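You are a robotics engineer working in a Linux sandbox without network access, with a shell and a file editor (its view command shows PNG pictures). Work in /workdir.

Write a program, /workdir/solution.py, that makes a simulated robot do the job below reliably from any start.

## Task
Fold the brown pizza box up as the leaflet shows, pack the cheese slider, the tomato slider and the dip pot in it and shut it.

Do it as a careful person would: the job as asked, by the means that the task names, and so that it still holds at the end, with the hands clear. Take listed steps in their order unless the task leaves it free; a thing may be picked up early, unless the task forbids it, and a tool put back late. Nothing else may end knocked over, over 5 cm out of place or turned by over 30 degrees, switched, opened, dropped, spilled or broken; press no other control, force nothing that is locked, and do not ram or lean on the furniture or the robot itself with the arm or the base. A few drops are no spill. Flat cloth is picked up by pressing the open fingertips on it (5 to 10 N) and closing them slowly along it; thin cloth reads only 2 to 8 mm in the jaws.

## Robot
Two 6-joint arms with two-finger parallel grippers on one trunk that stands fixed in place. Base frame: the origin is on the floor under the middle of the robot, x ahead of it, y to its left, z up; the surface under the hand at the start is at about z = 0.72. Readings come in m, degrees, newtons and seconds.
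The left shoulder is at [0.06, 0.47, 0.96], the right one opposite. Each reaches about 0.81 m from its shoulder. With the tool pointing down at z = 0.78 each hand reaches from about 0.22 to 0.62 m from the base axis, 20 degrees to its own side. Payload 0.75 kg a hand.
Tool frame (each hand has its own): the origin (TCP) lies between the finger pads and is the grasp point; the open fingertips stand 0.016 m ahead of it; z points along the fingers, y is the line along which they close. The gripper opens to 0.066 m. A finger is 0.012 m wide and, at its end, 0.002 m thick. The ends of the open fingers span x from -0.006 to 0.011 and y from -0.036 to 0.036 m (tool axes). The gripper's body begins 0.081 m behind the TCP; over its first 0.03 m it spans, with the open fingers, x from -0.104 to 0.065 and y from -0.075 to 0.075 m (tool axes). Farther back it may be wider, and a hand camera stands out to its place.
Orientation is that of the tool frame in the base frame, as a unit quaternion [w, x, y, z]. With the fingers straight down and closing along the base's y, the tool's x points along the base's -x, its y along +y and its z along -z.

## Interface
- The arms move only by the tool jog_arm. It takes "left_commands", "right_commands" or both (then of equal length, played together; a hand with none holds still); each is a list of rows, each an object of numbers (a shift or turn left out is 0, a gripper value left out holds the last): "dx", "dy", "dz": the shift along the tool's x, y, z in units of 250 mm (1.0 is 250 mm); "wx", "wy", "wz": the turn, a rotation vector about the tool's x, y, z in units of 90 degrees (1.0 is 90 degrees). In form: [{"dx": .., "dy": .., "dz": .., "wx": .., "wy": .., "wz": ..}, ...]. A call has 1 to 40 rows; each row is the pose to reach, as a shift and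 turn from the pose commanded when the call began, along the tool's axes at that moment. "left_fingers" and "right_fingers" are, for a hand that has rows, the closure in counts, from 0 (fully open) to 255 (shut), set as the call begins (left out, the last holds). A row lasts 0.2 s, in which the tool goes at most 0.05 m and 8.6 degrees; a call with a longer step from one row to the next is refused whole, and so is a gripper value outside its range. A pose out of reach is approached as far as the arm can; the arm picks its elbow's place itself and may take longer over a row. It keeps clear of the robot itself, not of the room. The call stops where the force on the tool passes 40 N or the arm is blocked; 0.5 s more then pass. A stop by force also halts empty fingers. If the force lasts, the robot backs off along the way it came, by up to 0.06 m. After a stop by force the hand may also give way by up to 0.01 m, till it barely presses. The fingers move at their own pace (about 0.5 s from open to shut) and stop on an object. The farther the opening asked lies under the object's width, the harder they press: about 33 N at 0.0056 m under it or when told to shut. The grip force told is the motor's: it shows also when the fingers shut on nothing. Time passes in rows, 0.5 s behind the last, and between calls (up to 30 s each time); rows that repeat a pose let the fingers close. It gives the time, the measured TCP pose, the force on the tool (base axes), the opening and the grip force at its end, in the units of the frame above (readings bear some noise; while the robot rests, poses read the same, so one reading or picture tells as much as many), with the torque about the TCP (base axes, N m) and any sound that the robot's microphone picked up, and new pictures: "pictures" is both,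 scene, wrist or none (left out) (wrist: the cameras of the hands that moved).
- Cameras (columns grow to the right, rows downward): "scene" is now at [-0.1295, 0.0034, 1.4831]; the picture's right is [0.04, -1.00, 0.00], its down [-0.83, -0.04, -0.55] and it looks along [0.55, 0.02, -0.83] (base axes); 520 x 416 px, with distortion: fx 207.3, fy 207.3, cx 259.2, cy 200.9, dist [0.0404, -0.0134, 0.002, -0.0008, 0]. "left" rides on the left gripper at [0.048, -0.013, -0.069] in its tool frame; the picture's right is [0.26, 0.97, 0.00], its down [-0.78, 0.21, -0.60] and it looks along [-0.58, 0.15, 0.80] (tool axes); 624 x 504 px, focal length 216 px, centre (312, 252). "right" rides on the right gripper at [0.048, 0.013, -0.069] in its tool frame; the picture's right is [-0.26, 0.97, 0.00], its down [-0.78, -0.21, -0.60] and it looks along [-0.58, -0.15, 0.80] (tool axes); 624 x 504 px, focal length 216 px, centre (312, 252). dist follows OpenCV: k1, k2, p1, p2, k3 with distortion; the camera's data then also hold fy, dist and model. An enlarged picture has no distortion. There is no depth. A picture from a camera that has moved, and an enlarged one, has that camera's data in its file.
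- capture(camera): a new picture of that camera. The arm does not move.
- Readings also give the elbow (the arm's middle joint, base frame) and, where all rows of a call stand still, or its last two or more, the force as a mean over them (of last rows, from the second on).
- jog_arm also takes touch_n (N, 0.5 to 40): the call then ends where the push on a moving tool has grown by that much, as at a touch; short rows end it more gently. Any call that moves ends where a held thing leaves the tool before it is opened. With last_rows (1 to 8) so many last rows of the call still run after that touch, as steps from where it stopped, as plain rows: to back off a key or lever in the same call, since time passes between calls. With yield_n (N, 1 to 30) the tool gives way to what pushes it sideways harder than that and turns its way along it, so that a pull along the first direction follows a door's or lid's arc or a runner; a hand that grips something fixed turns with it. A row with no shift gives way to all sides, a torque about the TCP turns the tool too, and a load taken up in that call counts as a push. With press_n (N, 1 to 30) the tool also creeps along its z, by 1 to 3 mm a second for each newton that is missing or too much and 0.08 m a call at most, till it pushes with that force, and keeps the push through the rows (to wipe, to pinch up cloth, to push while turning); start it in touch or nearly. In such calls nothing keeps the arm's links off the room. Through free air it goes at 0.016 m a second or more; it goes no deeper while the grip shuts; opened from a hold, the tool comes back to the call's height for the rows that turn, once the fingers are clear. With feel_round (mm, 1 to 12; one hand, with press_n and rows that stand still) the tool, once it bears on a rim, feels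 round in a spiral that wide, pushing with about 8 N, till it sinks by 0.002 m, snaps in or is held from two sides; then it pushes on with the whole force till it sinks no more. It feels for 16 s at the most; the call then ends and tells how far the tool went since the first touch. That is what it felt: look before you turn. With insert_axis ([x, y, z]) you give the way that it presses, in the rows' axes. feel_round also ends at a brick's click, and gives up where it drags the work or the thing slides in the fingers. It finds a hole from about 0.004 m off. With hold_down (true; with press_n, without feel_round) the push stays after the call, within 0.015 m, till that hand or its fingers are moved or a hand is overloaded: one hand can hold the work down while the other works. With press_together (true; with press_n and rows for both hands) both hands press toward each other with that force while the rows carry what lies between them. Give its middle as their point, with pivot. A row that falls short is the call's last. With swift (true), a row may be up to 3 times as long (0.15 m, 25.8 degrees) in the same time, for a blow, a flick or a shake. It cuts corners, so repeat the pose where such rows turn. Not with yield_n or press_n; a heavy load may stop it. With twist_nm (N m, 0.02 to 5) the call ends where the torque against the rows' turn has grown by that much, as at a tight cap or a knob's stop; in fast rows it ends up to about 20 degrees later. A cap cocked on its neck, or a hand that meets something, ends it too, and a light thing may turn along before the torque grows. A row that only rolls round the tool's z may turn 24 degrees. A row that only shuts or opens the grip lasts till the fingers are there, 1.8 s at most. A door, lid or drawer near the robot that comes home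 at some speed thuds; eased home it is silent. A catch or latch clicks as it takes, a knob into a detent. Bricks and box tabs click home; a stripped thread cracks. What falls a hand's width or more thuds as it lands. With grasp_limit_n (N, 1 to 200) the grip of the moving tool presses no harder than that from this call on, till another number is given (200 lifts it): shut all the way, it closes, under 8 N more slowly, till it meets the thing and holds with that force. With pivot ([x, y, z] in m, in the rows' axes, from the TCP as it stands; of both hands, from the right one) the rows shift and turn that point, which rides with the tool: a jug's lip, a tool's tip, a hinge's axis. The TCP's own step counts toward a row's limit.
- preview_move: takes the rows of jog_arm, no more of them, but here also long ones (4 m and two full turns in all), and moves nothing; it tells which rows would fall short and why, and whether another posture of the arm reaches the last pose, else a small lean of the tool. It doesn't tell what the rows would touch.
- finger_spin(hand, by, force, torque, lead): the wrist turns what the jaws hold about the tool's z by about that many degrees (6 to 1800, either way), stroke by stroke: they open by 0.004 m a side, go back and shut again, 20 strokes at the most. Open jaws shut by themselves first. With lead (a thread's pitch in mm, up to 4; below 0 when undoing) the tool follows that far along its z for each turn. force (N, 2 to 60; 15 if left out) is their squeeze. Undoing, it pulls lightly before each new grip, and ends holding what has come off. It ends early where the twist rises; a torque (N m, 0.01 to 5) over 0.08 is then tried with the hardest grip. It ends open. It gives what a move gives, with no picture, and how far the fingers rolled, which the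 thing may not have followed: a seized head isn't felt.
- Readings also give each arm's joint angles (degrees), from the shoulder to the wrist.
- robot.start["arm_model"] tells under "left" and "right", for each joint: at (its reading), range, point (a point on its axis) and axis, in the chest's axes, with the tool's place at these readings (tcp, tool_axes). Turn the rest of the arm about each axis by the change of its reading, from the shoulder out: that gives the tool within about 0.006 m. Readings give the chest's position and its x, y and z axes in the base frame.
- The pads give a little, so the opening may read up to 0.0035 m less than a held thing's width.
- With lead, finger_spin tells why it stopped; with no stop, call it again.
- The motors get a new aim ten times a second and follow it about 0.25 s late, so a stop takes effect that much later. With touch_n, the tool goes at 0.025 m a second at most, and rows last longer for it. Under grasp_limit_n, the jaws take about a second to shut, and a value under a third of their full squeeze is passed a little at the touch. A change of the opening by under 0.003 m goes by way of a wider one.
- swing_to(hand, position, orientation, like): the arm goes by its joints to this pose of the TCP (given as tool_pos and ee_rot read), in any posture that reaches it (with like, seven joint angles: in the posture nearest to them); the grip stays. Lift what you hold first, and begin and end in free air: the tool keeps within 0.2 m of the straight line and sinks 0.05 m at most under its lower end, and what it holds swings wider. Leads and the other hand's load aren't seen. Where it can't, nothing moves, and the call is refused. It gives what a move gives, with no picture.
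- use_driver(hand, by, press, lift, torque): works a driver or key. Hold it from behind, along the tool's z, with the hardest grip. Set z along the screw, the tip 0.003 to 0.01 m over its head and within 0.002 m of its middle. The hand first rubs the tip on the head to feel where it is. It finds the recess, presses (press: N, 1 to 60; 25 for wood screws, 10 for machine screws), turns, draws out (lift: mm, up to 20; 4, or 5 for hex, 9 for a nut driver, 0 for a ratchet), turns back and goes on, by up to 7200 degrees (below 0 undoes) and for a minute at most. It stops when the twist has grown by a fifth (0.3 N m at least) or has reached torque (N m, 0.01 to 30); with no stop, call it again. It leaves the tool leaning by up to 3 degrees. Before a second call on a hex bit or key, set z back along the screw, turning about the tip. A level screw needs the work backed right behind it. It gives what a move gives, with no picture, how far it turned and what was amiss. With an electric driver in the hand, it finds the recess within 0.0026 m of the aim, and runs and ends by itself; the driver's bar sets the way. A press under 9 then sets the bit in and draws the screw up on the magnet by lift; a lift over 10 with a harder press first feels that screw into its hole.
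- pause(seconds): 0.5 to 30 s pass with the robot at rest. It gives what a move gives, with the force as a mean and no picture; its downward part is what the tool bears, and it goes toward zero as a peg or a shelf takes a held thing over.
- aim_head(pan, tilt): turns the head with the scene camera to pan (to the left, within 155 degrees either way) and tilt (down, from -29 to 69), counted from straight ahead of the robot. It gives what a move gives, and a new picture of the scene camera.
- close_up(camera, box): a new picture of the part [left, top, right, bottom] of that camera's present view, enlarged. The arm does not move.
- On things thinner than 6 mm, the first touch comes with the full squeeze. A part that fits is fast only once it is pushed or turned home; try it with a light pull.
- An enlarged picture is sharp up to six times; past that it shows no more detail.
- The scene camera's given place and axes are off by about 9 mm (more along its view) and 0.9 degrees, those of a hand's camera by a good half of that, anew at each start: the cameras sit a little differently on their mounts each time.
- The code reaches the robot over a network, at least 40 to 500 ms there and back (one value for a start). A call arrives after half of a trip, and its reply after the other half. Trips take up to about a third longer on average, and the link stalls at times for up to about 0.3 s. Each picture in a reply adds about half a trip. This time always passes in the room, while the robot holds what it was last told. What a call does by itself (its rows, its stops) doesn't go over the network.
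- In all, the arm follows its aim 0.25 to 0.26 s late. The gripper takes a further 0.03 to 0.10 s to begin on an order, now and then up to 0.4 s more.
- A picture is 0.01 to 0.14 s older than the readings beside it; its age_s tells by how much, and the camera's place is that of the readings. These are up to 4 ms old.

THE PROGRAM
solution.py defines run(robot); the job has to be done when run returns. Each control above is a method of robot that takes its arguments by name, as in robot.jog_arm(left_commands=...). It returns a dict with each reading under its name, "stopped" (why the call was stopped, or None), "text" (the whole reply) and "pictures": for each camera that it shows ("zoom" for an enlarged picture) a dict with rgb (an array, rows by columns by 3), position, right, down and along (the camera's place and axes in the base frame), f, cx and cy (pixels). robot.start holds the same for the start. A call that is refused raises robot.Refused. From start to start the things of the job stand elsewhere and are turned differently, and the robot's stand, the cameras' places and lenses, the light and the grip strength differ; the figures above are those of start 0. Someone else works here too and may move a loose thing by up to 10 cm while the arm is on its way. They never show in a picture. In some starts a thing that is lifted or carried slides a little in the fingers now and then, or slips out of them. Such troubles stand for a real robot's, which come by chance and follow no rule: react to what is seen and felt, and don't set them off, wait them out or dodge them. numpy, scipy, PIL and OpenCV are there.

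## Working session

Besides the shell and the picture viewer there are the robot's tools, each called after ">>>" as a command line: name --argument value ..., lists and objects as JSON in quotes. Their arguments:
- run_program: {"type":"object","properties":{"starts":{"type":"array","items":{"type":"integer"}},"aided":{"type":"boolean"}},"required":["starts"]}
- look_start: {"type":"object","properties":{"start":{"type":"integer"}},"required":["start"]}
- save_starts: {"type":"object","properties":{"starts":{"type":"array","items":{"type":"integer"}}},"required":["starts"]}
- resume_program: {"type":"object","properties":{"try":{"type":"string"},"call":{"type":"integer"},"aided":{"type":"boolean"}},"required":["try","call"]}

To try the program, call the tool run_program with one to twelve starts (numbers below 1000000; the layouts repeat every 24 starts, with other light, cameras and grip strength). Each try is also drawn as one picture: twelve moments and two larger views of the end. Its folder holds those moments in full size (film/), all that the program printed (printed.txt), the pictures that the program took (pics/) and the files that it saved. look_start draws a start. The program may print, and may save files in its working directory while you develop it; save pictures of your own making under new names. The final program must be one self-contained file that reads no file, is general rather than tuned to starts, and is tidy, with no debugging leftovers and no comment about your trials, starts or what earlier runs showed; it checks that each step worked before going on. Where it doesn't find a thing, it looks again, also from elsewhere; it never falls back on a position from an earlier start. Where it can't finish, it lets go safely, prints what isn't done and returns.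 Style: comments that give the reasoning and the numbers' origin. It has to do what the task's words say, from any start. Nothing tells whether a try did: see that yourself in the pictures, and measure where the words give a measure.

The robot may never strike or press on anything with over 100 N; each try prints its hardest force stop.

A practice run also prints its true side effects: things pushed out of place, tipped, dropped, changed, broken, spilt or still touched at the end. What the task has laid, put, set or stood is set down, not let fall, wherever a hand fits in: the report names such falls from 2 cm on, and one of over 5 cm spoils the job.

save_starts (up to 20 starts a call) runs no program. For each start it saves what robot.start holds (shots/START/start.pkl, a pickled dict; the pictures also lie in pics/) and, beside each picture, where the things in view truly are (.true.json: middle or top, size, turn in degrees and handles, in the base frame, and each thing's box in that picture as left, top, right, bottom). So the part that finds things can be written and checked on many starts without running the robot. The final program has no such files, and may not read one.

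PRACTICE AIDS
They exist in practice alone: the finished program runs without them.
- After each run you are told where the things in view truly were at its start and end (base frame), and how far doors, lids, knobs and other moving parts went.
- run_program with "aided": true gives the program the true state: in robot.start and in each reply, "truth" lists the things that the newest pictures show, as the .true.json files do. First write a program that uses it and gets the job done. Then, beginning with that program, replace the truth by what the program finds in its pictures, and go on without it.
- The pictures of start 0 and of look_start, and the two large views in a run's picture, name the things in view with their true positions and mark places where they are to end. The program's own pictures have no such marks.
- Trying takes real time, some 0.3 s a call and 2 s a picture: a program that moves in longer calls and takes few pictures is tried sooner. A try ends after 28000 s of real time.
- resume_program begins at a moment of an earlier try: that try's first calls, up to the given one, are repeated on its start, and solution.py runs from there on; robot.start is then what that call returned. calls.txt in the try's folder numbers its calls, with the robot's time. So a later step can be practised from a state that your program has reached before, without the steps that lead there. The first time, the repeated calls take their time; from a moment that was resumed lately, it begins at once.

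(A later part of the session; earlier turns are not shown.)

>>> run_program --starts '[13,15,16,17,1]' --aided true

```text
start 13: the program ran to its end; ended at 228 s after 101 calls; force stops 2, the hardest at 40 N; side effects: sb tray was pushed out of place; picture: runs/053_start13/film.png
truly, at the start (base frame, m): brown pizza box middle [0.405, -0.178, 0.721], turned 127.0 degrees; cheese slider middle [0.607, 0.176, 0.745], turned -29.0 degrees; brown pizza box inside top [0.404, -0.179, 0.723], turned 127.0 degrees; tomato slider middle [0.65, 0.253, 0.745], turned 11.0 degrees; dip pot middle [0.564, 0.099, 0.738], turned -29.0 degrees; brown pizza box right side middle [0.331, -0.079, 0.721], turned to 0.0 degrees (shut 90.0, open 0.0); brown pizza box right back ear middle [0.237, -0.149, 0.721], turned to 0.0 degrees (shut 90.0, open 0.0); brown pizza box back wall middle [0.309, -0.25, 0.721], turned to -0.0 degrees (shut 90.0, open 0.0); brown pizza box right front ear middle [0.425, -0.009, 0.721], turned to -0.0 degrees (shut 90.0, open 0.0); brown pizza box front wall middle [0.501, -0.107, 0.721], turned to -0.0 degrees (shut 90.0, open 0.0); brown pizza box right lid wing middle [0.147, -0.229, 0.721], turned to 0.0 degrees (shut 90.0, open 0.0); brown pizza box wall top middle [0.525, -0.089, 0.721], turned to -0.0 degrees (shut 90.0, open 0.0); brown pizza box left side middle [0.479, -0.278, 0.721], turned to 0.0 degrees (shut 90.0, open 0.0); brown pizza box lid middle [0.218, -0.318, 0.721], turned to 0.0 degrees (shut 90.0, open 0.0); brown pizza box left back ear middle [0.385, -0.348, 0.721], turned to 0.0 degrees (shut 90.0, open 0.0); brown pizza box inner wall middle [0.55, -0.07, 0.721], turned to -0.0 degrees (shut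 90.0, open 0.0)
truly, at the end (base frame, m): brown pizza box middle [0.432, -0.078, 0.722], turned 148.0 degrees; cheese slider middle [0.595, 0.232, 0.745], turned -45.0 degrees; brown pizza box inside top [0.432, -0.079, 0.723], turned 148.0 degrees; tomato slider middle [0.657, 0.294, 0.745], turned -5.0 degrees; dip pot middle [0.534, 0.169, 0.738], turned -45.0 degrees; brown pizza box left side middle [0.538, -0.143, 0.722], turned to 0.2 degrees (shut 90.0, open 0.0); brown pizza box left back ear middle [0.476, -0.243, 0.722], turned to 0.8 degrees (shut 90.0, open 0.0); brown pizza box left front ear middle [0.6, -0.044, 0.722], turned to 0.3 degrees (shut 90.0, open 0.0); brown pizza box right front ear middle [0.389, 0.088, 0.722], turned to 0.1 degrees (shut 90.0, open 0.0); yellow t-shirt middle [0.745, -0.22, 0.764], its own corners (two of the hem, then the upper outer ends) [[0.685, -0.291, 0.723], [0.74, -0.199, 0.722], [0.779, -0.367, 0.732], [0.655, -0.226, 0.721]], the middle of its top edge [0.845, -0.164, 0.724], 12% lying open; brown pizza box wall top middle [0.512, 0.05, 0.722], turned to 0.0 degrees (shut 90.0, open 0.0); brown pizza box front wall middle [0.496, 0.023, 0.722], turned to -0.1 degrees (shut 90.0, open 0.0); brown pizza box inner wall middle [0.528, 0.075, 0.722], turned to 0.0 degrees (shut 90.0, open 0.0); brown pizza box back wall middle [0.369, -0.179, 0.722], turned to 0.0 degrees (shut 90.0, open 0.0); pizza box leaflet middle [0.51, -0.444, 0.853], turned -141.0 degrees; brown pizza box left lid wing middle [0.404, -0.339, 0.722], turned to 0.4 degrees (shut 90.0, open 0.0)
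truly, parts that move: brown pizza box right side turns from 90 (shut) to 0 (open) degrees: 0 at the start, -0.1 to 0.5 on the way, 0.4 at the end; brown pizza box right back ear turns from 90 (shut) to 0 (open) degrees: 0 at the start, 0 to 0.4 on the way, 0.4 at the end; brown pizza box back wall turns from 90 (shut) to 0 (open) degrees: -0 at the start, -0.1 to 0.2 on the way, 0 at the end; brown pizza box right front ear turns from 90 (shut) to 0 (open) degrees: -0 at the start, -0.1 to 0.3 on the way, 0.1 at the end; brown pizza box front wall turns from 90 (shut) to 0 (open) degrees: -0 at the start, -0.1 to 0.7 on the way, -0.1 at the end; brown pizza box right lid wing turns from 90 (shut) to 0 (open) degrees: 0 at the start, 0 to 0 on the way, 0 at the end; brown pizza box wall top turns from 90 (shut) to 0 (open) degrees: -0 at the start, -0.1 to 1 on the way, 0 at the end; brown pizza box left side turns from 90 (shut) to 0 (open) degrees: 0 at the start, 0 to 0.2 on the way, 0.2 at the end
Trouble on the way to slide the box: stopped in row 6 (left hand): the force on the tool passed its limit at 40 N (the readings are from after the stop); the commanded pose is now the measured one
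Trouble on the way to slide the box: stopped in row 8 (right hand): the force on the tool passed its limit at 40 N (the readings are from after the stop); the commanded pose is now the measured one

start 15: the program ran to its end; ended at 200 s after 97 calls; force stops 3, the hardest at 47 N; side effects: none; picture: runs/053_start15/film.png
truly, at the start (base frame, m): brown pizza box middle [0.373, -0.154, 0.721], turned 130.0 degrees; cheese slider middle [0.592, 0.201, 0.745], turned -19.0 degrees; brown pizza box inside top [0.372, -0.156, 0.723], turned 130.0 degrees; tomato slider middle [0.622, 0.284, 0.745], turned 21.0 degrees; dip pot middle [0.563, 0.118, 0.738], turned -19.0 degrees; brown pizza box right side middle [0.293, -0.06, 0.721], turned to 0.0 degrees (shut 90.0, open 0.0); brown pizza box back wall middle [0.282, -0.232, 0.721], turned to -0.0 degrees (shut 90.0, open 0.0); brown pizza box right back ear middle [0.203, -0.136, 0.721], turned to 0.0 degrees (shut 90.0, open 0.0); brown pizza box front wall middle [0.464, -0.077, 0.721], turned to -0.0 degrees (shut 90.0, open 0.0); brown pizza box right front ear middle [0.382, 0.016, 0.721], turned to -0.0 degrees (shut 90.0, open 0.0); brown pizza box wall top middle [0.487, -0.057, 0.721], turned to -0.0 degrees (shut 90.0, open 0.0); brown pizza box left side middle [0.453, -0.249, 0.721], turned to 0.0 degrees (shut 90.0, open 0.0); brown pizza box inner wall middle [0.511, -0.038, 0.721], turned to -0.0 degrees (shut 90.0, open 0.0); brown pizza box left back ear middle [0.364, -0.325, 0.721], turned to 0.0 degrees (shut 90.0, open 0.0); brown pizza box left front ear middle [0.543, -0.173, 0.721], turned to -0.0 degrees (shut 90.0, open 0.0); brown pizza box lid middle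 [0.195, -0.306, 0.721], turned to 0.0 degrees (shut 90.0, open 0.0)
truly, at the end (base frame, m): brown pizza box middle [0.439, -0.077, 0.722], turned 154.0 degrees; cheese slider middle [0.573, 0.247, 0.745], turned -38.0 degrees; brown pizza box inside top [0.438, -0.079, 0.723], turned 154.0 degrees; tomato slider middle [0.626, 0.316, 0.745], turned 3.0 degrees; dip pot middle [0.521, 0.175, 0.738], turned -37.0 degrees; brown pizza box left back ear middle [0.498, -0.238, 0.722], turned to 0.9 degrees (shut 90.0, open 0.0); pizza box leaflet middle [0.527, -0.464, 0.853], turned -132.0 degrees; brown pizza box right side middle [0.328, -0.022, 0.722], turned to 0.3 degrees (shut 90.0, open 0.0); brown pizza box left lid wing middle [0.435, -0.34, 0.722], turned to 0.3 degrees (shut 90.0, open 0.0); brown pizza box left side middle [0.55, -0.132, 0.722], turned to 0.2 degrees (shut 90.0, open 0.0); brown pizza box right front ear middle [0.38, 0.083, 0.722], turned to 0.0 degrees (shut 90.0, open 0.0); brown pizza box front wall middle [0.492, 0.03, 0.722], turned to 0.0 degrees (shut 90.0, open 0.0); brown pizza box wall top middle [0.506, 0.057, 0.722], turned to -0.2 degrees (shut 90.0, open 0.0); brown pizza box back wall middle [0.386, -0.184, 0.722], turned to 0.0 degrees (shut 90.0, open 0.0); yellow t-shirt middle [0.745, -0.22, 0.764], its own corners (two of the hem, then the upper outer ends) [[0.685, -0.291, 0.723], [0.74, -0.198, 0.722], [0.779, -0.367, 0.732], [0.655, -0.225, 0.721]], the middle of its top edge [0.845, -0.164, 0.724], 12% lying open; brown pizza box inner wall middle [0.519, 0.085, 0.722], turned to 0.2 degrees (shut 90.0, open 0.0)
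truly, parts that move: brown pizza box right side turns from 90 (shut) to 0 (open) degrees: 0 at the start, 0 to 0.4 on the way, 0.3 at the end; brown pizza box back wall turns from 90 (shut) to 0 (open) degrees: -0 at the start, -0 to 0.2 on the way, 0 at the end; brown pizza box right back ear turns from 90 (shut) to 0 (open) degrees: 0 at the start, 0 to 0.4 on the way, 0.4 at the end; brown pizza box front wall turns from 90 (shut) to 0 (open) degrees: -0 at the start, -0 to 0.1 on the way, 0 at the end; brown pizza box right front ear turns from 90 (shut) to 0 (open) degrees: -0 at the start, -0.1 to 0.1 on the way, 0 at the end; brown pizza box wall top turns from 90 (shut) to 0 (open) degrees: -0 at the start, -0.2 to -0 on the way, -0.2 at the end; brown pizza box left side turns from 90 (shut) to 0 (open) degrees: 0 at the start, -0.1 to 0.2 on the way, 0.2 at the end; brown pizza box inner wall turns from 90 (shut) to 0 (open) degrees: -0 at the start, -0.1 to 0.2 on the way, 0.2 at the end
Trouble on the way to slide the box: stopped in row 14 (right hand): the force on the tool passed its limit at 47 N (the readings are from after the stop); the commanded pose is now the measured one
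Trouble on the way to slide the box: stopped in row 5 (left hand): the arm was blocked (hand on something outside); the commanded pose is now the measured one
Trouble on the way to slide the box: stopped in row 16 (left hand): the force on the tool passed its limit at 40 N (the readings are from after the stop); the commanded pose is now the measured one
Trouble on the way to slide the box: stopped in row 15 (right hand): the force on the tool passed its limit at 41 N (the readings are from after the stop); the commanded pose is now the measured one

start 16: the program ran to its end; ended at 180 s after 102 calls; force stops 2, the hardest at 40 N; side effects: sb tray was pushed out of place; picture: runs/053_start16/film.png
truly, at the start (base frame, m): brown pizza box middle [0.426, -0.197, 0.721], turned 129.0 degrees; cheese slider middle [0.625, 0.178, 0.745], turned -27.0 degrees; brown pizza box inside top [0.425, -0.199, 0.723], turned 129.0 degrees; tomato slider middle [0.665, 0.256, 0.745], turned 13.0 degrees; dip pot middle [0.585, 0.1, 0.738], turned -27.0 degrees; brown pizza box right side middle [0.348, -0.101, 0.721], turned to 0.0 degrees (shut 90.0, open 0.0); brown pizza box right front ear middle [0.44, -0.027, 0.721], turned to -0.0 degrees (shut 90.0, open 0.0); brown pizza box front wall middle [0.519, -0.123, 0.721], turned to -0.0 degrees (shut 90.0, open 0.0); brown pizza box right back ear middle [0.257, -0.175, 0.721], turned to 0.0 degrees (shut 90.0, open 0.0); brown pizza box back wall middle [0.333, -0.272, 0.721], turned to -0.0 degrees (shut 90.0, open 0.0); brown pizza box wall top middle [0.543, -0.103, 0.721], turned to -0.0 degrees (shut 90.0, open 0.0); brown pizza box inner wall middle [0.567, -0.084, 0.721], turned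 to -0.0 degrees (shut 90.0, open 0.0); brown pizza box left side middle [0.504, -0.294, 0.721], turned to 0.0 degrees (shut 90.0, open 0.0); brown pizza box left front ear middle [0.596, -0.22, 0.721], turned to -0.0 degrees (shut 90.0, open 0.0); brown pizza box left back ear middle [0.413, -0.368, 0.721], turned to 0.0 degrees (shut 90.0, open 0.0); brown pizza box lid middle [0.245, -0.344, 0.721], turned to 0.0 degrees (shut 90.0, open 0.0)
truly, at the end (base frame, m): brown pizza box middle [0.439, -0.062, 0.721], turned 157.0 degrees; cheese slider middle [0.56, 0.269, 0.745], turned -43.0 degrees; brown pizza box inside top [0.438, -0.063, 0.723], turned 157.0 degrees; tomato slider middle [0.621, 0.33, 0.745], turned -4.0 degrees; dip pot middle [0.496, 0.206, 0.738], turned -45.0 degrees; brown pizza box inner wall middle [0.51, 0.104, 0.721], turned to 0.3 degrees (shut 90.0, open 0.0); brown pizza box wall top middle [0.498, 0.076, 0.722], turned to -0.3 degrees (shut 90.0, open 0.0); brown pizza box front wall middle [0.486, 0.048, 0.722], turned to 0.0 degrees (shut 90.0, open 0.0); order tray middle [0.56, 0.267, 0.724], turned -45.0 degrees; brown pizza box left front ear middle [0.599, -0.003, 0.722], turned to 0.0 degrees (shut 90.0, open 0.0); brown pizza box right front ear middle [0.371, 0.095, 0.722], turned to 0.0 degrees (shut 90.0, open 0.0); brown pizza box left back ear middle [0.506, -0.219, 0.722], turned to 0.6 degrees (shut 90.0, open 0.0); brown pizza box left side middle [0.553, -0.111, 0.722], turned to 0.1 degrees (shut 90.0, open 0.0); brown pizza box back wall middle [0.391, -0.171, 0.722], turned to 0.0 degrees (shut 90.0, open 0.0); brown pizza box left lid wing middle [0.449, -0.324, 0.722], turned to 0.3 degrees (shut 90.0,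 open 0.0); brown pizza box lid middle [0.346, -0.276, 0.722], turned to -0.0 degrees (shut 90.0, open 0.0)
truly, parts that move: brown pizza box right side turns from 90 (shut) to 0 (open) degrees: 0 at the start, -0.1 to 0.6 on the way, 0.2 at the end; brown pizza box right front ear turns from 90 (shut) to 0 (open) degrees: -0 at the start, -0.1 to 0.2 on the way, 0 at the end; brown pizza box front wall turns from 90 (shut) to 0 (open) degrees: -0 at the start, -0 to 0.1 on the way, 0 at the end; brown pizza box right back ear turns from 90 (shut) to 0 (open) degrees: 0 at the start, 0 to 0.4 on the way, 0.4 at the end; brown pizza box back wall turns from 90 (shut) to 0 (open) degrees: -0 at the start, -0 to 0.2 on the way, 0 at the end; brown pizza box wall top turns from 90 (shut) to 0 (open) degrees: -0 at the start, -0.3 to 0.1 on the way, -0.3 at the end; brown pizza box inner wall turns from 90 (shut) to 0 (open) degrees: -0 at the start, -0 to 0.4 on the way, 0.3 at the end; brown pizza box left side turns from 90 (shut) to 0 (open) degrees: 0 at the start, 0 to 0.3 on the way, 0.1 at the end
Trouble on the way to slide the box: stopped in row 5 (left hand): the force on the tool passed its limit at 40 N (the readings are from after the stop); the commanded pose is now the measured one
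Trouble on the way to slide the box: stopped in row 4 (left hand): the force on the tool passed its limit at 40 N (the readings are from after the stop); the commanded pose is now the measured one

start 17: the program ran to its end; ended at 505 s after 285 calls; force stops 0; side effects: slider box is still touched; picture: runs/053_start17/film.png
truly, at the start (base frame, m): brown pizza box middle [0.284, -0.236, 0.721], turned 104.0 degrees; cheese slider middle [0.489, 0.07, 0.745], turned -109.0 degrees; brown pizza box inside top [0.282, -0.236, 0.723], turned 104.0 degrees; tomato slider middle [0.572, 0.041, 0.745], turned -69.0 degrees; dip pot middle [0.406, 0.098, 0.738], turned -109.0 degrees; brown pizza box left front ear middle [0.427, -0.329, 0.721], turned to -0.0 degrees (shut 90.0, open 0.0); brown pizza box front wall middle [0.4, -0.208, 0.721], turned to -0.0 degrees (shut 90.0, open 0.0); brown pizza box wall top middle [0.43, -0.201, 0.721], turned to -0.0 degrees (shut 90.0, open 0.0); brown pizza box left side middle [0.313, -0.357, 0.721], turned to 0.0 degrees (shut 90.0, open 0.0); brown pizza box inner wall middle [0.459, -0.194, 0.721], turned to -0.0 degrees (shut 90.0, open 0.0); pizza box leaflet middle [0.473, -0.544, 0.853], turned -132.0 degrees; order tray middle [0.489, 0.07, 0.724], turned -109.0 degrees; brown pizza box right front ear middle [0.369, -0.088, 0.721], turned to -0.0 degrees (shut 90.0, open 0.0); brown pizza box left back ear middle [0.199, -0.384, 0.721], turned to 0.0 degrees (shut 90.0, open 0.0); brown pizza box right side middle [0.255, -0.115, 0.721], turned to 0.0 degrees (shut 90.0, open 0.0); yellow t-shirt middle [0.675, -0.29, 0.764], its own corners (two of the hem, then the upper outer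 ends) [[0.614, -0.362, 0.723], [0.669, -0.269, 0.722], [0.708, -0.438, 0.732], [0.584, -0.296, 0.721]], the middle of its top edge [0.775, -0.235, 0.724], 12% lying open
truly, at the end (base frame, m): brown pizza box middle [0.291, -0.193, 0.721], turned 125.0 degrees; cheese slider middle [0.489, 0.07, 0.745], turned -109.0 degrees; brown pizza box inside top [0.29, -0.194, 0.723], turned 125.0 degrees; tomato slider middle [0.572, 0.041, 0.745], turned -69.0 degrees; brown pizza box left front ear middle [0.458, -0.228, 0.722], turned to 0.3 degrees (shut 90.0, open 0.0); brown pizza box right side middle [0.22, -0.091, 0.722], turned to 0.2 degrees (shut 90.0, open 0.0); brown pizza box right front ear middle [0.317, -0.024, 0.722], turned to 0.0 degrees (shut 90.0, open 0.0); brown pizza box left side middle [0.362, -0.295, 0.721], turned to -0.0 degrees (shut 90.0, open 0.0); brown pizza box front wall middle [0.389, -0.125, 0.722], turned to 0.1 degrees (shut 90.0, open 0.0); brown pizza box wall top middle [0.414, -0.108, 0.722], turned to -0.1 degrees (shut 90.0, open 0.0); brown pizza box inner wall middle [0.439, -0.09, 0.722], turned to -0.0 degrees (shut 90.0, open 0.0); brown pizza box right back ear middle [0.124, -0.159, 0.722], turned to 0.1 degrees (shut 90.0, open 0.0); brown pizza box back wall middle [0.193, -0.261, 0.721], turned to 0.0 degrees (shut 90.0, open 0.0); brown pizza box left back ear middle [0.265, -0.362, 0.722], turned to 0.6 degrees (shut 90.0, open 0.0); yellow t-shirt middle [0.675, -0.29, 0.764], its own corners (two of the hem, then the upper outer ends) [[0.614, -0.362, 0.723], [0.669, -0.269, 0.722], [0.708, -0.438, 0.732], [0.584, -0.296, 0.721]], the middle of its top edge [0.775, -0.235, 0.724], 12% lying open; order tray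 middle [0.489, 0.07, 0.724], turned -109.0 degrees
truly, parts that move: brown pizza box left front ear turns from 90 (shut) to 0 (open) degrees: -0 at the start, -0 to 0.4 on the way, 0.3 at the end; brown pizza box front wall turns from 90 (shut) to 0 (open) degrees: -0 at the start, -0 to 0.1 on the way, 0.1 at the end; brown pizza box wall top turns from 90 (shut) to 0 (open) degrees: -0 at the start, -0.1 to -0 on the way, -0.1 at the end; brown pizza box left side turns from 90 (shut) to 0 (open) degrees: 0 at the start, -0.1 to 12.8 on the way, -0 at the end; brown pizza box inner wall turns from 90 (shut) to 0 (open) degrees: -0 at the start, -0 to -0 on the way, -0 at the end; brown pizza box right front ear turns from 90 (shut) to 0 (open) degrees: -0 at the start, -0.1 to 1.3 on the way, 0 at the end; brown pizza box left back ear turns from 90 (shut) to 0 (open) degrees: 0 at the start, 0 to 1 on the way, 0.6 at the end; brown pizza box right side turns from 90 (shut) to 0 (open) degrees: 0 at the start, -0.1 to 0.2 on the way, 0.2 at the end

start 1: the program ran to its end; ended at 653 s after 288 calls; force stops 0; side effects: slider box front is still touched; picture: runs/053_start1/film.png
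truly, at the start (base frame, m): brown pizza box middle [0.288, -0.219, 0.721], turned 149.0 degrees; cheese slider middle [0.539, 0.097, 0.745], turned 143.0 degrees; brown pizza box inside top [0.287, -0.221, 0.723], turned 149.0 degrees; tomato slider middle [0.487, 0.027, 0.745], turned -177.0 degrees; dip pot middle [0.592, 0.168, 0.738], turned 143.0 degrees; brown pizza box front wall middle [0.35, -0.118, 0.721], turned to -0.0 degrees (shut 90.0, open 0.0); brown pizza box left front ear middle [0.455, -0.184, 0.721], turned to -0.0 degrees (shut 90.0, open 0.0); brown pizza box left side middle [0.394, -0.284, 0.721], turned to 0.0 degrees (shut 90.0, open 0.0); brown pizza box wall top middle [0.366, -0.091, 0.721], turned to -0.0 degrees (shut 90.0, open 0.0); brown pizza box inner wall middle [0.382, -0.065, 0.721], turned to -0.0 degrees (shut 90.0, open 0.0); brown pizza box right front ear middle [0.243, -0.055, 0.721], turned to -0.0 degrees (shut 90.0, open 0.0); order tray middle [0.539, 0.097, 0.724], turned 143.0 degrees; brown pizza box back wall middle [0.226, -0.321, 0.721], turned to -0.0 degrees (shut 90.0, open 0.0); brown pizza box right side middle [0.182, -0.155, 0.721], turned to 0.0 degrees (shut 90.0, open 0.0); brown pizza box left back ear middle [0.333, -0.384, 0.721], turned to 0.0 degrees (shut 90.0, open 0.0); pizza box leaflet middle [0.407, -0.51, 0.853], turned -131.0 degrees
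truly, at the end (base frame, m): brown pizza box middle [0.281, -0.191, 0.722], turned 127.0 degrees; cheese slider middle [0.539, 0.097, 0.745], turned 143.0 degrees; brown pizza box inside top [0.28, -0.192, 0.723], turned 127.0 degrees; dip pot middle [0.592, 0.168, 0.738], turned 143.0 degrees; brown pizza box left front ear middle [0.449, -0.22, 0.725], turned to 6.0 degrees (shut 90.0, open 0.0); brown pizza box front wall middle [0.376, -0.12, 0.721], turned to 0.3 degrees (shut 90.0, open 0.0); brown pizza box right front ear middle [0.301, -0.021, 0.722], turned to 0.4 degrees (shut 90.0, open 0.0); brown pizza box wall top middle [0.401, -0.101, 0.722], turned to -0.0 degrees (shut 90.0, open 0.0); brown pizza box inner wall middle [0.425, -0.083, 0.722], turned to 0.0 degrees (shut 90.0, open 0.0); brown pizza box right side middle [0.206, -0.092, 0.722], turned to 0.1 degrees (shut 90.0, open 0.0); brown pizza box left side middle [0.355, -0.291, 0.722], turned to 1.1 degrees (shut 90.0, open 0.0); yellow t-shirt middle [0.675, -0.29, 0.764], its own corners (two of the hem, then the upper outer ends) [[0.614, -0.362, 0.723], [0.669, -0.269, 0.722], [0.709, -0.438, 0.732], [0.584, -0.296, 0.721]], the middle of its top edge [0.775, -0.235, 0.724], 12% lying open; brown pizza box back wall middle [0.185, -0.263, 0.722], turned to -0.6 degrees (shut 90.0, open 0.0); brown pizza box right back ear middle [0.112, -0.162, 0.723], turned to 0.0 degrees (shut 90.0, open 0.0); brown pizza box left back ear middle [0.261, -0.361, 0.723], turned to 0.2 degrees (shut 90.0, open 0.0); pizza box leaflet middle [0.409, -0.511, 0.853], turned -131.0 degrees
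truly, parts that move: brown pizza box front wall turns from 90 (shut) to 0 (open) degrees: -0 at the start, -0.1 to 0.5 on the way, 0.3 at the end; brown pizza box left front ear turns from 90 (shut) to 0 (open) degrees: -0 at the start, -0 to 18.6 on the way, 6 at the end; brown pizza box left side turns from 90 (shut) to 0 (open) degrees: 0 at the start, -0.1 to 11.1 on the way, 1.1 at the end; brown pizza box wall top turns from 90 (shut) to 0 (open) degrees: -0 at the start, -0 to 0.7 on the way, -0 at the end; brown pizza box inner wall turns from 90 (shut) to 0 (open) degrees: -0 at the start, -0 to 0.1 on the way, 0 at the end; brown pizza box right front ear turns from 90 (shut) to 0 (open) degrees: -0 at the start, -0.2 to 0.5 on the way, 0.4 at the end; brown pizza box back wall turns from 90 (shut) to 0 (open) degrees: -0 at the start, -0.7 to 0.1 on the way, -0.6 at the end; brown pizza box right side turns from 90 (shut) to 0 (open) degrees: 0 at the start, 0 to 0.1 on the way, 0.1 at the end
```

>>> resume_program --try "052_start48" --call 290 --aided true

```text
start 48: the program ran to its end; ended at 748 s after 21 calls; force stops 0; side effects: none; picture: runs/054_start48/film.png
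truly, at the start (base frame, m): brown pizza box middle [0.306, -0.246, 0.721], turned 142.0 degrees; cheese slider middle [0.562, -0.011, 0.745], turned 36.0 degrees; brown pizza box inside top [0.305, -0.247, 0.723], turned 142.0 degrees; tomato slider middle [0.51, 0.059, 0.745], turned 76.0 degrees; dip pot middle [0.615, -0.082, 0.738], turned 36.0 degrees; brown pizza box left side middle [0.404, -0.322, 0.721], turned to 0.0 degrees (shut 90.0, open 0.0); brown pizza box right front ear middle [0.282, -0.076, 0.721], turned to -0.0 degrees (shut 90.0, open 0.0); brown pizza box inner wall middle [0.418, -0.104, 0.721], turned to -0.0 degrees (shut 90.0, open 0.0); brown pizza box front wall middle [0.38, -0.152, 0.721], turned to -0.0 degrees (shut 90.0, open 0.0); brown pizza box left front ear middle [0.476, -0.23, 0.721], turned to -0.0 degrees (shut 90.0, open 0.0); brown pizza box wall top middle [0.399, -0.128, 0.721], turned to -0.0 degrees (shut 90.0, open 0.0); brown pizza box back wall middle [0.232, -0.339, 0.721], turned to -0.0 degrees (shut 90.0, open 0.0); brown pizza box left back ear middle [0.331, -0.415, 0.721], turned to 0.0 degrees (shut 90.0, open 0.0); order tray middle [0.562, -0.011, 0.724], turned 36.0 degrees; brown pizza box right side middle [0.209, -0.169, 0.721], turned to 0.0 degrees (shut 90.0, open 0.0); pizza box leaflet middle [0.441, -0.536, 0.853], turned -138.0 degrees
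truly, at the end (base frame, m): brown pizza box middle [0.316, -0.187, 0.722], turned 137.0 degrees; cheese slider middle [0.562, -0.011, 0.745], turned 36.0 degrees; brown pizza box inside top [0.315, -0.188, 0.723], turned 137.0 degrees; tomato slider middle [0.51, 0.059, 0.745], turned 76.0 degrees; dip pot middle [0.615, -0.082, 0.738], turned 36.0 degrees; brown pizza box right front ear middle [0.328, -0.076, 0.75], turned to 89.6 degrees (shut 90.0, open 0.0); brown pizza box front wall middle [0.379, -0.12, 0.749], turned to 89.6 degrees (shut 90.0, open 0.0); brown pizza box inner wall middle [0.375, -0.125, 0.751], turned to 99.1 degrees (shut 90.0, open 0.0); brown pizza box wall top middle [0.377, -0.123, 0.777], turned to 80.1 degrees (shut 90.0, open 0.0); brown pizza box right side middle [0.246, -0.12, 0.749], turned to 88.8 degrees (shut 90.0, open 0.0); brown pizza box left front ear middle [0.426, -0.169, 0.75], turned to 89.6 degrees (shut 90.0, open 0.0); brown pizza box left side middle [0.387, -0.254, 0.749], turned to 88.8 degrees (shut 90.0, open 0.0); brown pizza box right back ear middle [0.205, -0.206, 0.75], turned to 86.2 degrees (shut 90.0, open 0.0); brown pizza box left back ear middle [0.304, -0.299, 0.75], turned to 86.5 degrees (shut 90.0, open 0.0); brown pizza box back wall middle [0.234, -0.274, 0.721], turned to -0.0 degrees (shut 90.0, open 0.0); order tray middle [0.562, -0.011, 0.724], turned 36.0 degrees
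truly, parts that move: brown pizza box left side turns from 90 (shut) to 0 (open) degrees: 0 at the start, 0 to 145.3 on the way, 88.8 at the end; brown pizza box right front ear turns from 90 (shut) to 0 (open) degrees: -0 at the start, -33.8 to 155.5 on the way, 89.6 at the end; brown pizza box inner wall turns from 90 (shut) to 0 (open) degrees: -0 at the start, -0 to 108.9 on the way, 99.1 at the end; brown pizza box front wall turns from 90 (shut) to 0 (open) degrees: -0 at the start, -2.1 to 90.7 on the way, 89.6 at the end; brown pizza box left front ear turns from 90 (shut) to 0 (open) degrees: -0 at the start, -25 to 156.1 on the way, 89.6 at the end; brown pizza box wall top turns from 90 (shut) to 0 (open) degrees: -0 at the start, -0.4 to 97.4 on the way, 80.1 at the end; brown pizza box back wall turns from 90 (shut) to 0 (open) degrees: -0 at the start, -0.7 to 0.5 on the way, -0 at the end; brown pizza box left back ear turns from 90 (shut) to 0 (open) degrees: 0 at the start, -25 to 156.3 on the way, 86.5 at the end
```

```bash
cd /workdir; ls -ld --time-style=full-iso runs/05[34]* | cut -c30-; cat runs/054*/log.txt | cut -c1-150
```

```text
 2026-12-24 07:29:40.546669444 +0000 runs/053_start1
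 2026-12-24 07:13:14.866713710 +0000 runs/053_start13
 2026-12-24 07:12:14.330716429 +0000 runs/053_start15
 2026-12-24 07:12:39.406715302 +0000 runs/053_start16
 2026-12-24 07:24:41.482682875 +0000 runs/053_start17
 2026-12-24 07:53:17.974605789 +0000 runs/054_start48
295    X before [89.8, 69.8, 108.3] u 83.30 ['f', 'w', 'i']
296   200 0 l tip [82 50 12] err [-6 0 0] ff [0 0 0] F [3 7 1] gap 8.2 grip 33.6
297    X  [90.2, 72.9, 107.4] u 85.28 ['f', 'w', 'i']
298   14 0 l tip [82 49 13] err [-6 -1 1] ff [0 0 0] F [2 5 2] gap 8.6 grip 14.3
299    X  [90.0, 73.2, 107.0] u 85.18 ['f', 'w', 'i']
300   10 0 l tip [82 49 12] err [-6 -1 0] ff [0 0 0] F [-0 1 2] gap 8.8 grip 10.6
301    X  [89.9, 73.5, 106.7] u 85.18 ['f', 'w', 'i']
302   10 10 l tip [82 50 10] err [-6 0 -0] ff [0 0 -10] F [-1 -2 8] gap 8.8 grip 10.4
303    X  [89.9, 75.3, 105.0] u 85.21 ['f', 'w', 'i']
304 | heard: click, click
304   10 18 l tip [82 50 9] err [-6 0 -1] ff [0 0 -18] F [-2 -4 12] gap 8.8 grip 10.5
305    X  [90.0, 79.9, 100.5] u 85.19 ['f', 'w', 'i']
306   10 24 l tip [82 53 3] err [-6 3 -6] ff [0 0 -24] F [0 0 16] gap 9.1 grip 8.2
307    X  [90.0, 80.1, 100.3] u 85.19 ['f', 'w', 'i']
308   7 24 l tip [82 52 3] err [-6 2 -6] ff [0 0 -24] F [-1 0 17] gap 9.1 grip 8.6
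309    X  [90.0, 80.1, 100.3] u 85.19 ['f', 'w', 'i']
311    X open [89.6, 80.1, 99.1] u 84.04 ['f', 'w', 'i']
311 END t=747 cpu 3
```

```bash
cd /workdir; for n in 13 15 16; do tail -4 runs/053_start$n/log.txt | cut -c1-140 | grep -v '^$' | tail -2; done; for n in 17 1; do grep -h "TR\|TM\|chk" runs/053_start$n/log.txt | cut -d' ' -f2,4- | sed 's/\.0 / /g; s/^TR //' | cut -c1-90; done
```

```text
<run_path>.Miss: there is no room for both hands
101 END t=226 cpu 21
<run_path>.Miss: there is no room for both hands
97 END t=199 cpu 16
<run_path>.Miss: there is no room for both hands
102 END t=180 cpu 20
TRIALS right 1 32.0
9 8 12 6 5 5.5 2 0 7 0.8 0.4 1.2 43 G 4.2 0.1
9 15 18 9.5 5 3.5 2 0 14 4.1 0 1.3 43 G 6.7 7.9
3 8 18 9.5 1.5 3.5 2 1 7 -0.3 -1.2 1.5 39 G 7.5 6.8 6 7.7 6.7
3 15 12 9.5 5 3.5 2 0 7 5 -1.4 1.3 40 G 6.1 0.1
6 15 12 9.5 5 3.5 1 0 7 5.1 -1 1.1 42 G 6.6 7.0
3 8 18 9.5 1.5 3.5 2 1 14 0.3 -1.5 1.1 40 G 6.8 7 0.3 0.3 0.0
6 8 12 9.5 5 5.5 1 1 7 6.3 -2.1 1.1 40 G 6.3 6.3 6.8 7.6 6.1
6 15 18 6 5 3.5 1 0 7 5.1 -1.1 1 41 G 4.4 0.2
6 15 18 6 5 5.5 2 0 14 4 -1.1 1.1 41 G 3.6 0.0
3 15 12 9.5 5 5.5 2 1 14 4.1 -2.3 1 38 G 6.4 6.4 4.8 6.4 6.8
6 15 18 9.5 1.5 5.5 2 1 7 -3.4 -2.4 1.1 41 G 7 7.2 3.6 0 0.0
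9 8 12 9.5 1.5 5.5 1 0 14 -1.2 -2 1.5 43 G 6.6 7.1
  T chk [ 300.  -192.8   39.9]  BE-=1
9 15 18 9.5 1.5 3.5 1 1 14 0.2 -2.1 1.4 43 G 6.4 6.3 6.1 7.5 7.9
6 8 18 9.5 5 3.5 2 0 14 5 -2.3 1.1 41 G 6.2 7.8
3 8 18 6 5 5.5 1 1 7 4.3 -2.1 1.1 38 G 2 3.9 0 0.2 0.1
3 8 12 6 1.5 3.5 2 1 14 1.5 -1.6 1.2 39 G 3 3.6 0.5 0.6 0.1
6 15 18 6 1.5 3.5 1 1 14 -1 -0.9 1 42 G 4.2 4.2 0.9 0.1 0.1
6 8 18 6 5 5.5 1 1 7 2.1 -1.5 1.1 41 G 4.2 4.6 0.1 0.1 0.0
6 15 12 9.5 5 5.5 2 0 14 5.6 -2.5 1.1 40 G 6.2 7.0
3 8 18 6 1.5 5.5 1 1 14 -0.4 -1.4 1.2 39 G 4.2 4.4 0.1 0 0.0
9 15 18 9.5 1.5 3.5 1 1 7 2.3 -1.5 1.5 43 G 6.5 8.1 6.8 7.2 0.1
9 15 12 6 5 5.5 2 0 7 3.6 -0.5 1.1 43 G 3.6 4.0
9 8 18 9.5 5 3.5 1 1 7 7.8 -1 1.3 43 G 5.9 7.3 6.2 8.1 8.0
9 8 12 9.5 1.5 3.5 2 1 7 -2.2 -3.1 1.5 42 G 6.6 6.5 6 7.3 0.1
  T chk [ 294. -193.   37.]  BE-=1
3 8 18 6 5 3.5 2 1 14 4.3 -1 0.9 40 G 3 4 4.2 5.6 4.9
9 8 12 9.5 1.5 3.5 2 0 7 0.6 -3.6 1.4 42 G 5.9 0.1
9 15 12 9.5 1.5 5.5 2 1 7 -3.1 -1.7 1.6 43 G 6.5 6.9 0 0.1 0.0
3 15 18 9.5 5 5.5 2 1 14 6.1 -3.1 1 39 G 5.7 7.2 5.2 6.5 0.0
9 15 12 6 5 3.5 1 0 7 3 -0.8 1.1 44 G 4 0.1
3 15 18 9.5 1.5 5.5 1 0 7 -0.4 -2.1 1.4 40 G 7.1 0.1
3 15 18 6 1.5 5.5 1 1 14 -0.4 -2.5 1.2 39 G 4.2 4.3 0.1 0 0.1
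9 8 12 6 1.5 5.5 2 1 7 0.2 -2.6 1.3 42 G 4.2 3.6 0 0.2 0.0
3 15 12 6 5 3.5 2 1 7 4.1 -1.3 1.3 39 G 2.1 4.8 0 0.1 0.0
3 8 12 9.5 1.5 5.5 2 0 14 -0.6 -2.7 1.4 39 G 7 0.1
9 8 18 6 5 3.5 2 0 7 3 -0.5 1.5 43 G 4.7 0.0
6 15 18 6 1.5 5.5 2 1 14 -0.9 -1.8 1.3 41 G 3.4 4.2 0.2 0.1 0.1
  T chk [ 291.  -193.4   34.8]  BE-=1
TRIALS right 1 64.0
9 15 12 9.5 5 3.5 1 0 7 3.5 -4.3 0.9 49 G 5.9 0.1
9 15 12 6 5 5.5 1 1 7 3 -4.7 0.6 49 G 4.2 4.2 3.2 3.5 3.3
3 8 18 9.5 5 3.5 2 0 14 3.2 -5.1 0.4 45 G 6.7 6.0
3 8 18 9.5 1.5 5.5 1 1 14 -2.1 -5.9 0.6 45 G 6.5 6.3 6 7.7 6.9
3 15 12 9.5 1.5 5.5 2 0 7 -1.3 -6.6 0.5 43 G 5.7 0.1
3 8 18 9.5 1.5 3.5 2 0 7 -1.4 -6.3 0.6 45 G 6 6.4
6 8 12 6 5 5.5 2 0 7 6.1 -6.6 0.7 45 G 2.7 0.2
3 15 12 6 1.5 5.5 1 0 14 -1.2 -8.4 0.5 45 G 3.2 0.0
9 8 12 9.5 5 5.5 2 0 7 4.8 -8.4 0.6 49 G 5.4 5.9
9 15 12 9.5 1.5 5.5 1 1 7 -0.3 -9.6 1 48 G 4.8 5.5 5.3 6.4 0.1
9 8 12 6 5 5.5 2 0 7 1.5 -9.8 0.8 48 G 3.1 3.5
9 15 12 9.5 5 5.5 1 0 7 4.1 -10.8 1.2 47 G 5.1 0.1
  T chk [ 287.4 -194.    39.6]  FE-=1 S-=1
9 8 18 6 5 5.5 2 1 14 5.6 -9.6 0.9 49 G 3.6 3.8 3.1 3.5 3.4
6 15 12 6 1.5 3.5 2 0 7 -0.3 -10.2 0.9 46 G 3 3.6
9 8 18 6 1.5 3.5 1 0 7 0 -9.2 0.9 48 G 3.3 2.9
9 8 12 9.5 5 5.5 1 0 14 3.7 -10.8 0.8 48 G 5.7 5.2
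6 15 12 9.5 5 3.5 2 0 14 7 -10.4 0.4 47 G 5.4 5.2
6 15 18 9.5 5 5.5 1 1 7 4.6 -9.8 0.5 47 G 5.2 5.7 2.7 4.4 4.2
6 8 18 6 1.5 3.5 1 0 14 -0.7 -11 0.7 46 G 3.2 3.3
9 8 18 9.5 1.5 5.5 2 1 7 2.7 -9.8 0.7 49 G 4.9 6 5.3 5.7 5.3
6 8 12 9.5 5 3.5 1 1 7 3.7 -11.1 0.7 45 G 4.7 5.5 5.2 6 5.3
3 15 18 6 5 3.5 1 0 7 4.1 -9.6 0.5 44 G 2.7 3.9
9 15 18 6 1.5 3.5 1 0 14 0.2 -10.2 1 49 G 3.8 3.6
3 8 12 9.5 5 5.5 2 0 7 3.4 -11.2 0.4 44 G 5.4 5.7
  T chk [ 282.8 -192.2   37.7]  BW=-1 FE-=5 S-=1
3 15 12 6 5 3.5 1 0 14 7 -9.3 0.6 45 G 2.4 3.1
9 15 18 6 1.5 5.5 1 1 14 -1.7 -9.8 0.9 49 G 3.6 3.3 2.9 3.9 3.5
9 8 18 9.5 1.5 5.5 2 1 14 -1.7 -10.4 1 49 G 6.4 5.2 5 6.1 6.0
9 8 12 6 1.5 5.5 2 1 7 -0.4 -10.5 0.8 48 G 2.7 2.9 2.6 3.6 3.4
6 8 18 6 1.5 5.5 2 0 7 -1.9 -10.5 0.7 46 G 2.3 3.1
9 15 12 9.5 5 5.5 2 0 14 2.3 -11.3 1 49 G 4.6 4.9
6 15 18 6 5 3.5 1 0 7 2 -11.1 0.8 45 G 3.1 2.5
9 8 18 9.5 5 3.5 2 1 7 4.2 -11.4 0.8 48 G 4.7 5.4 4.7 5.8 5.9
3 15 12 9.5 5 3.5 2 1 14 2.5 -11.6 0.4 44 G 5.1 6.1 2.6 3.9 6.5
9 8 18 6 5 3.5 2 0 7 1.8 -10.4 0.9 48 G 3.1 3.7
3 8 12 9.5 1.5 5.5 2 0 7 -1.1 -12 0.5 43 G 5.1 5.7
3 8 12 6 5 5.5 1 0 7 1.2 -10.7 0.5 44 G 3.1 2.9
  T chk [ 281. -191.   37.]  BW=-1 FE-=6 S-=1
```

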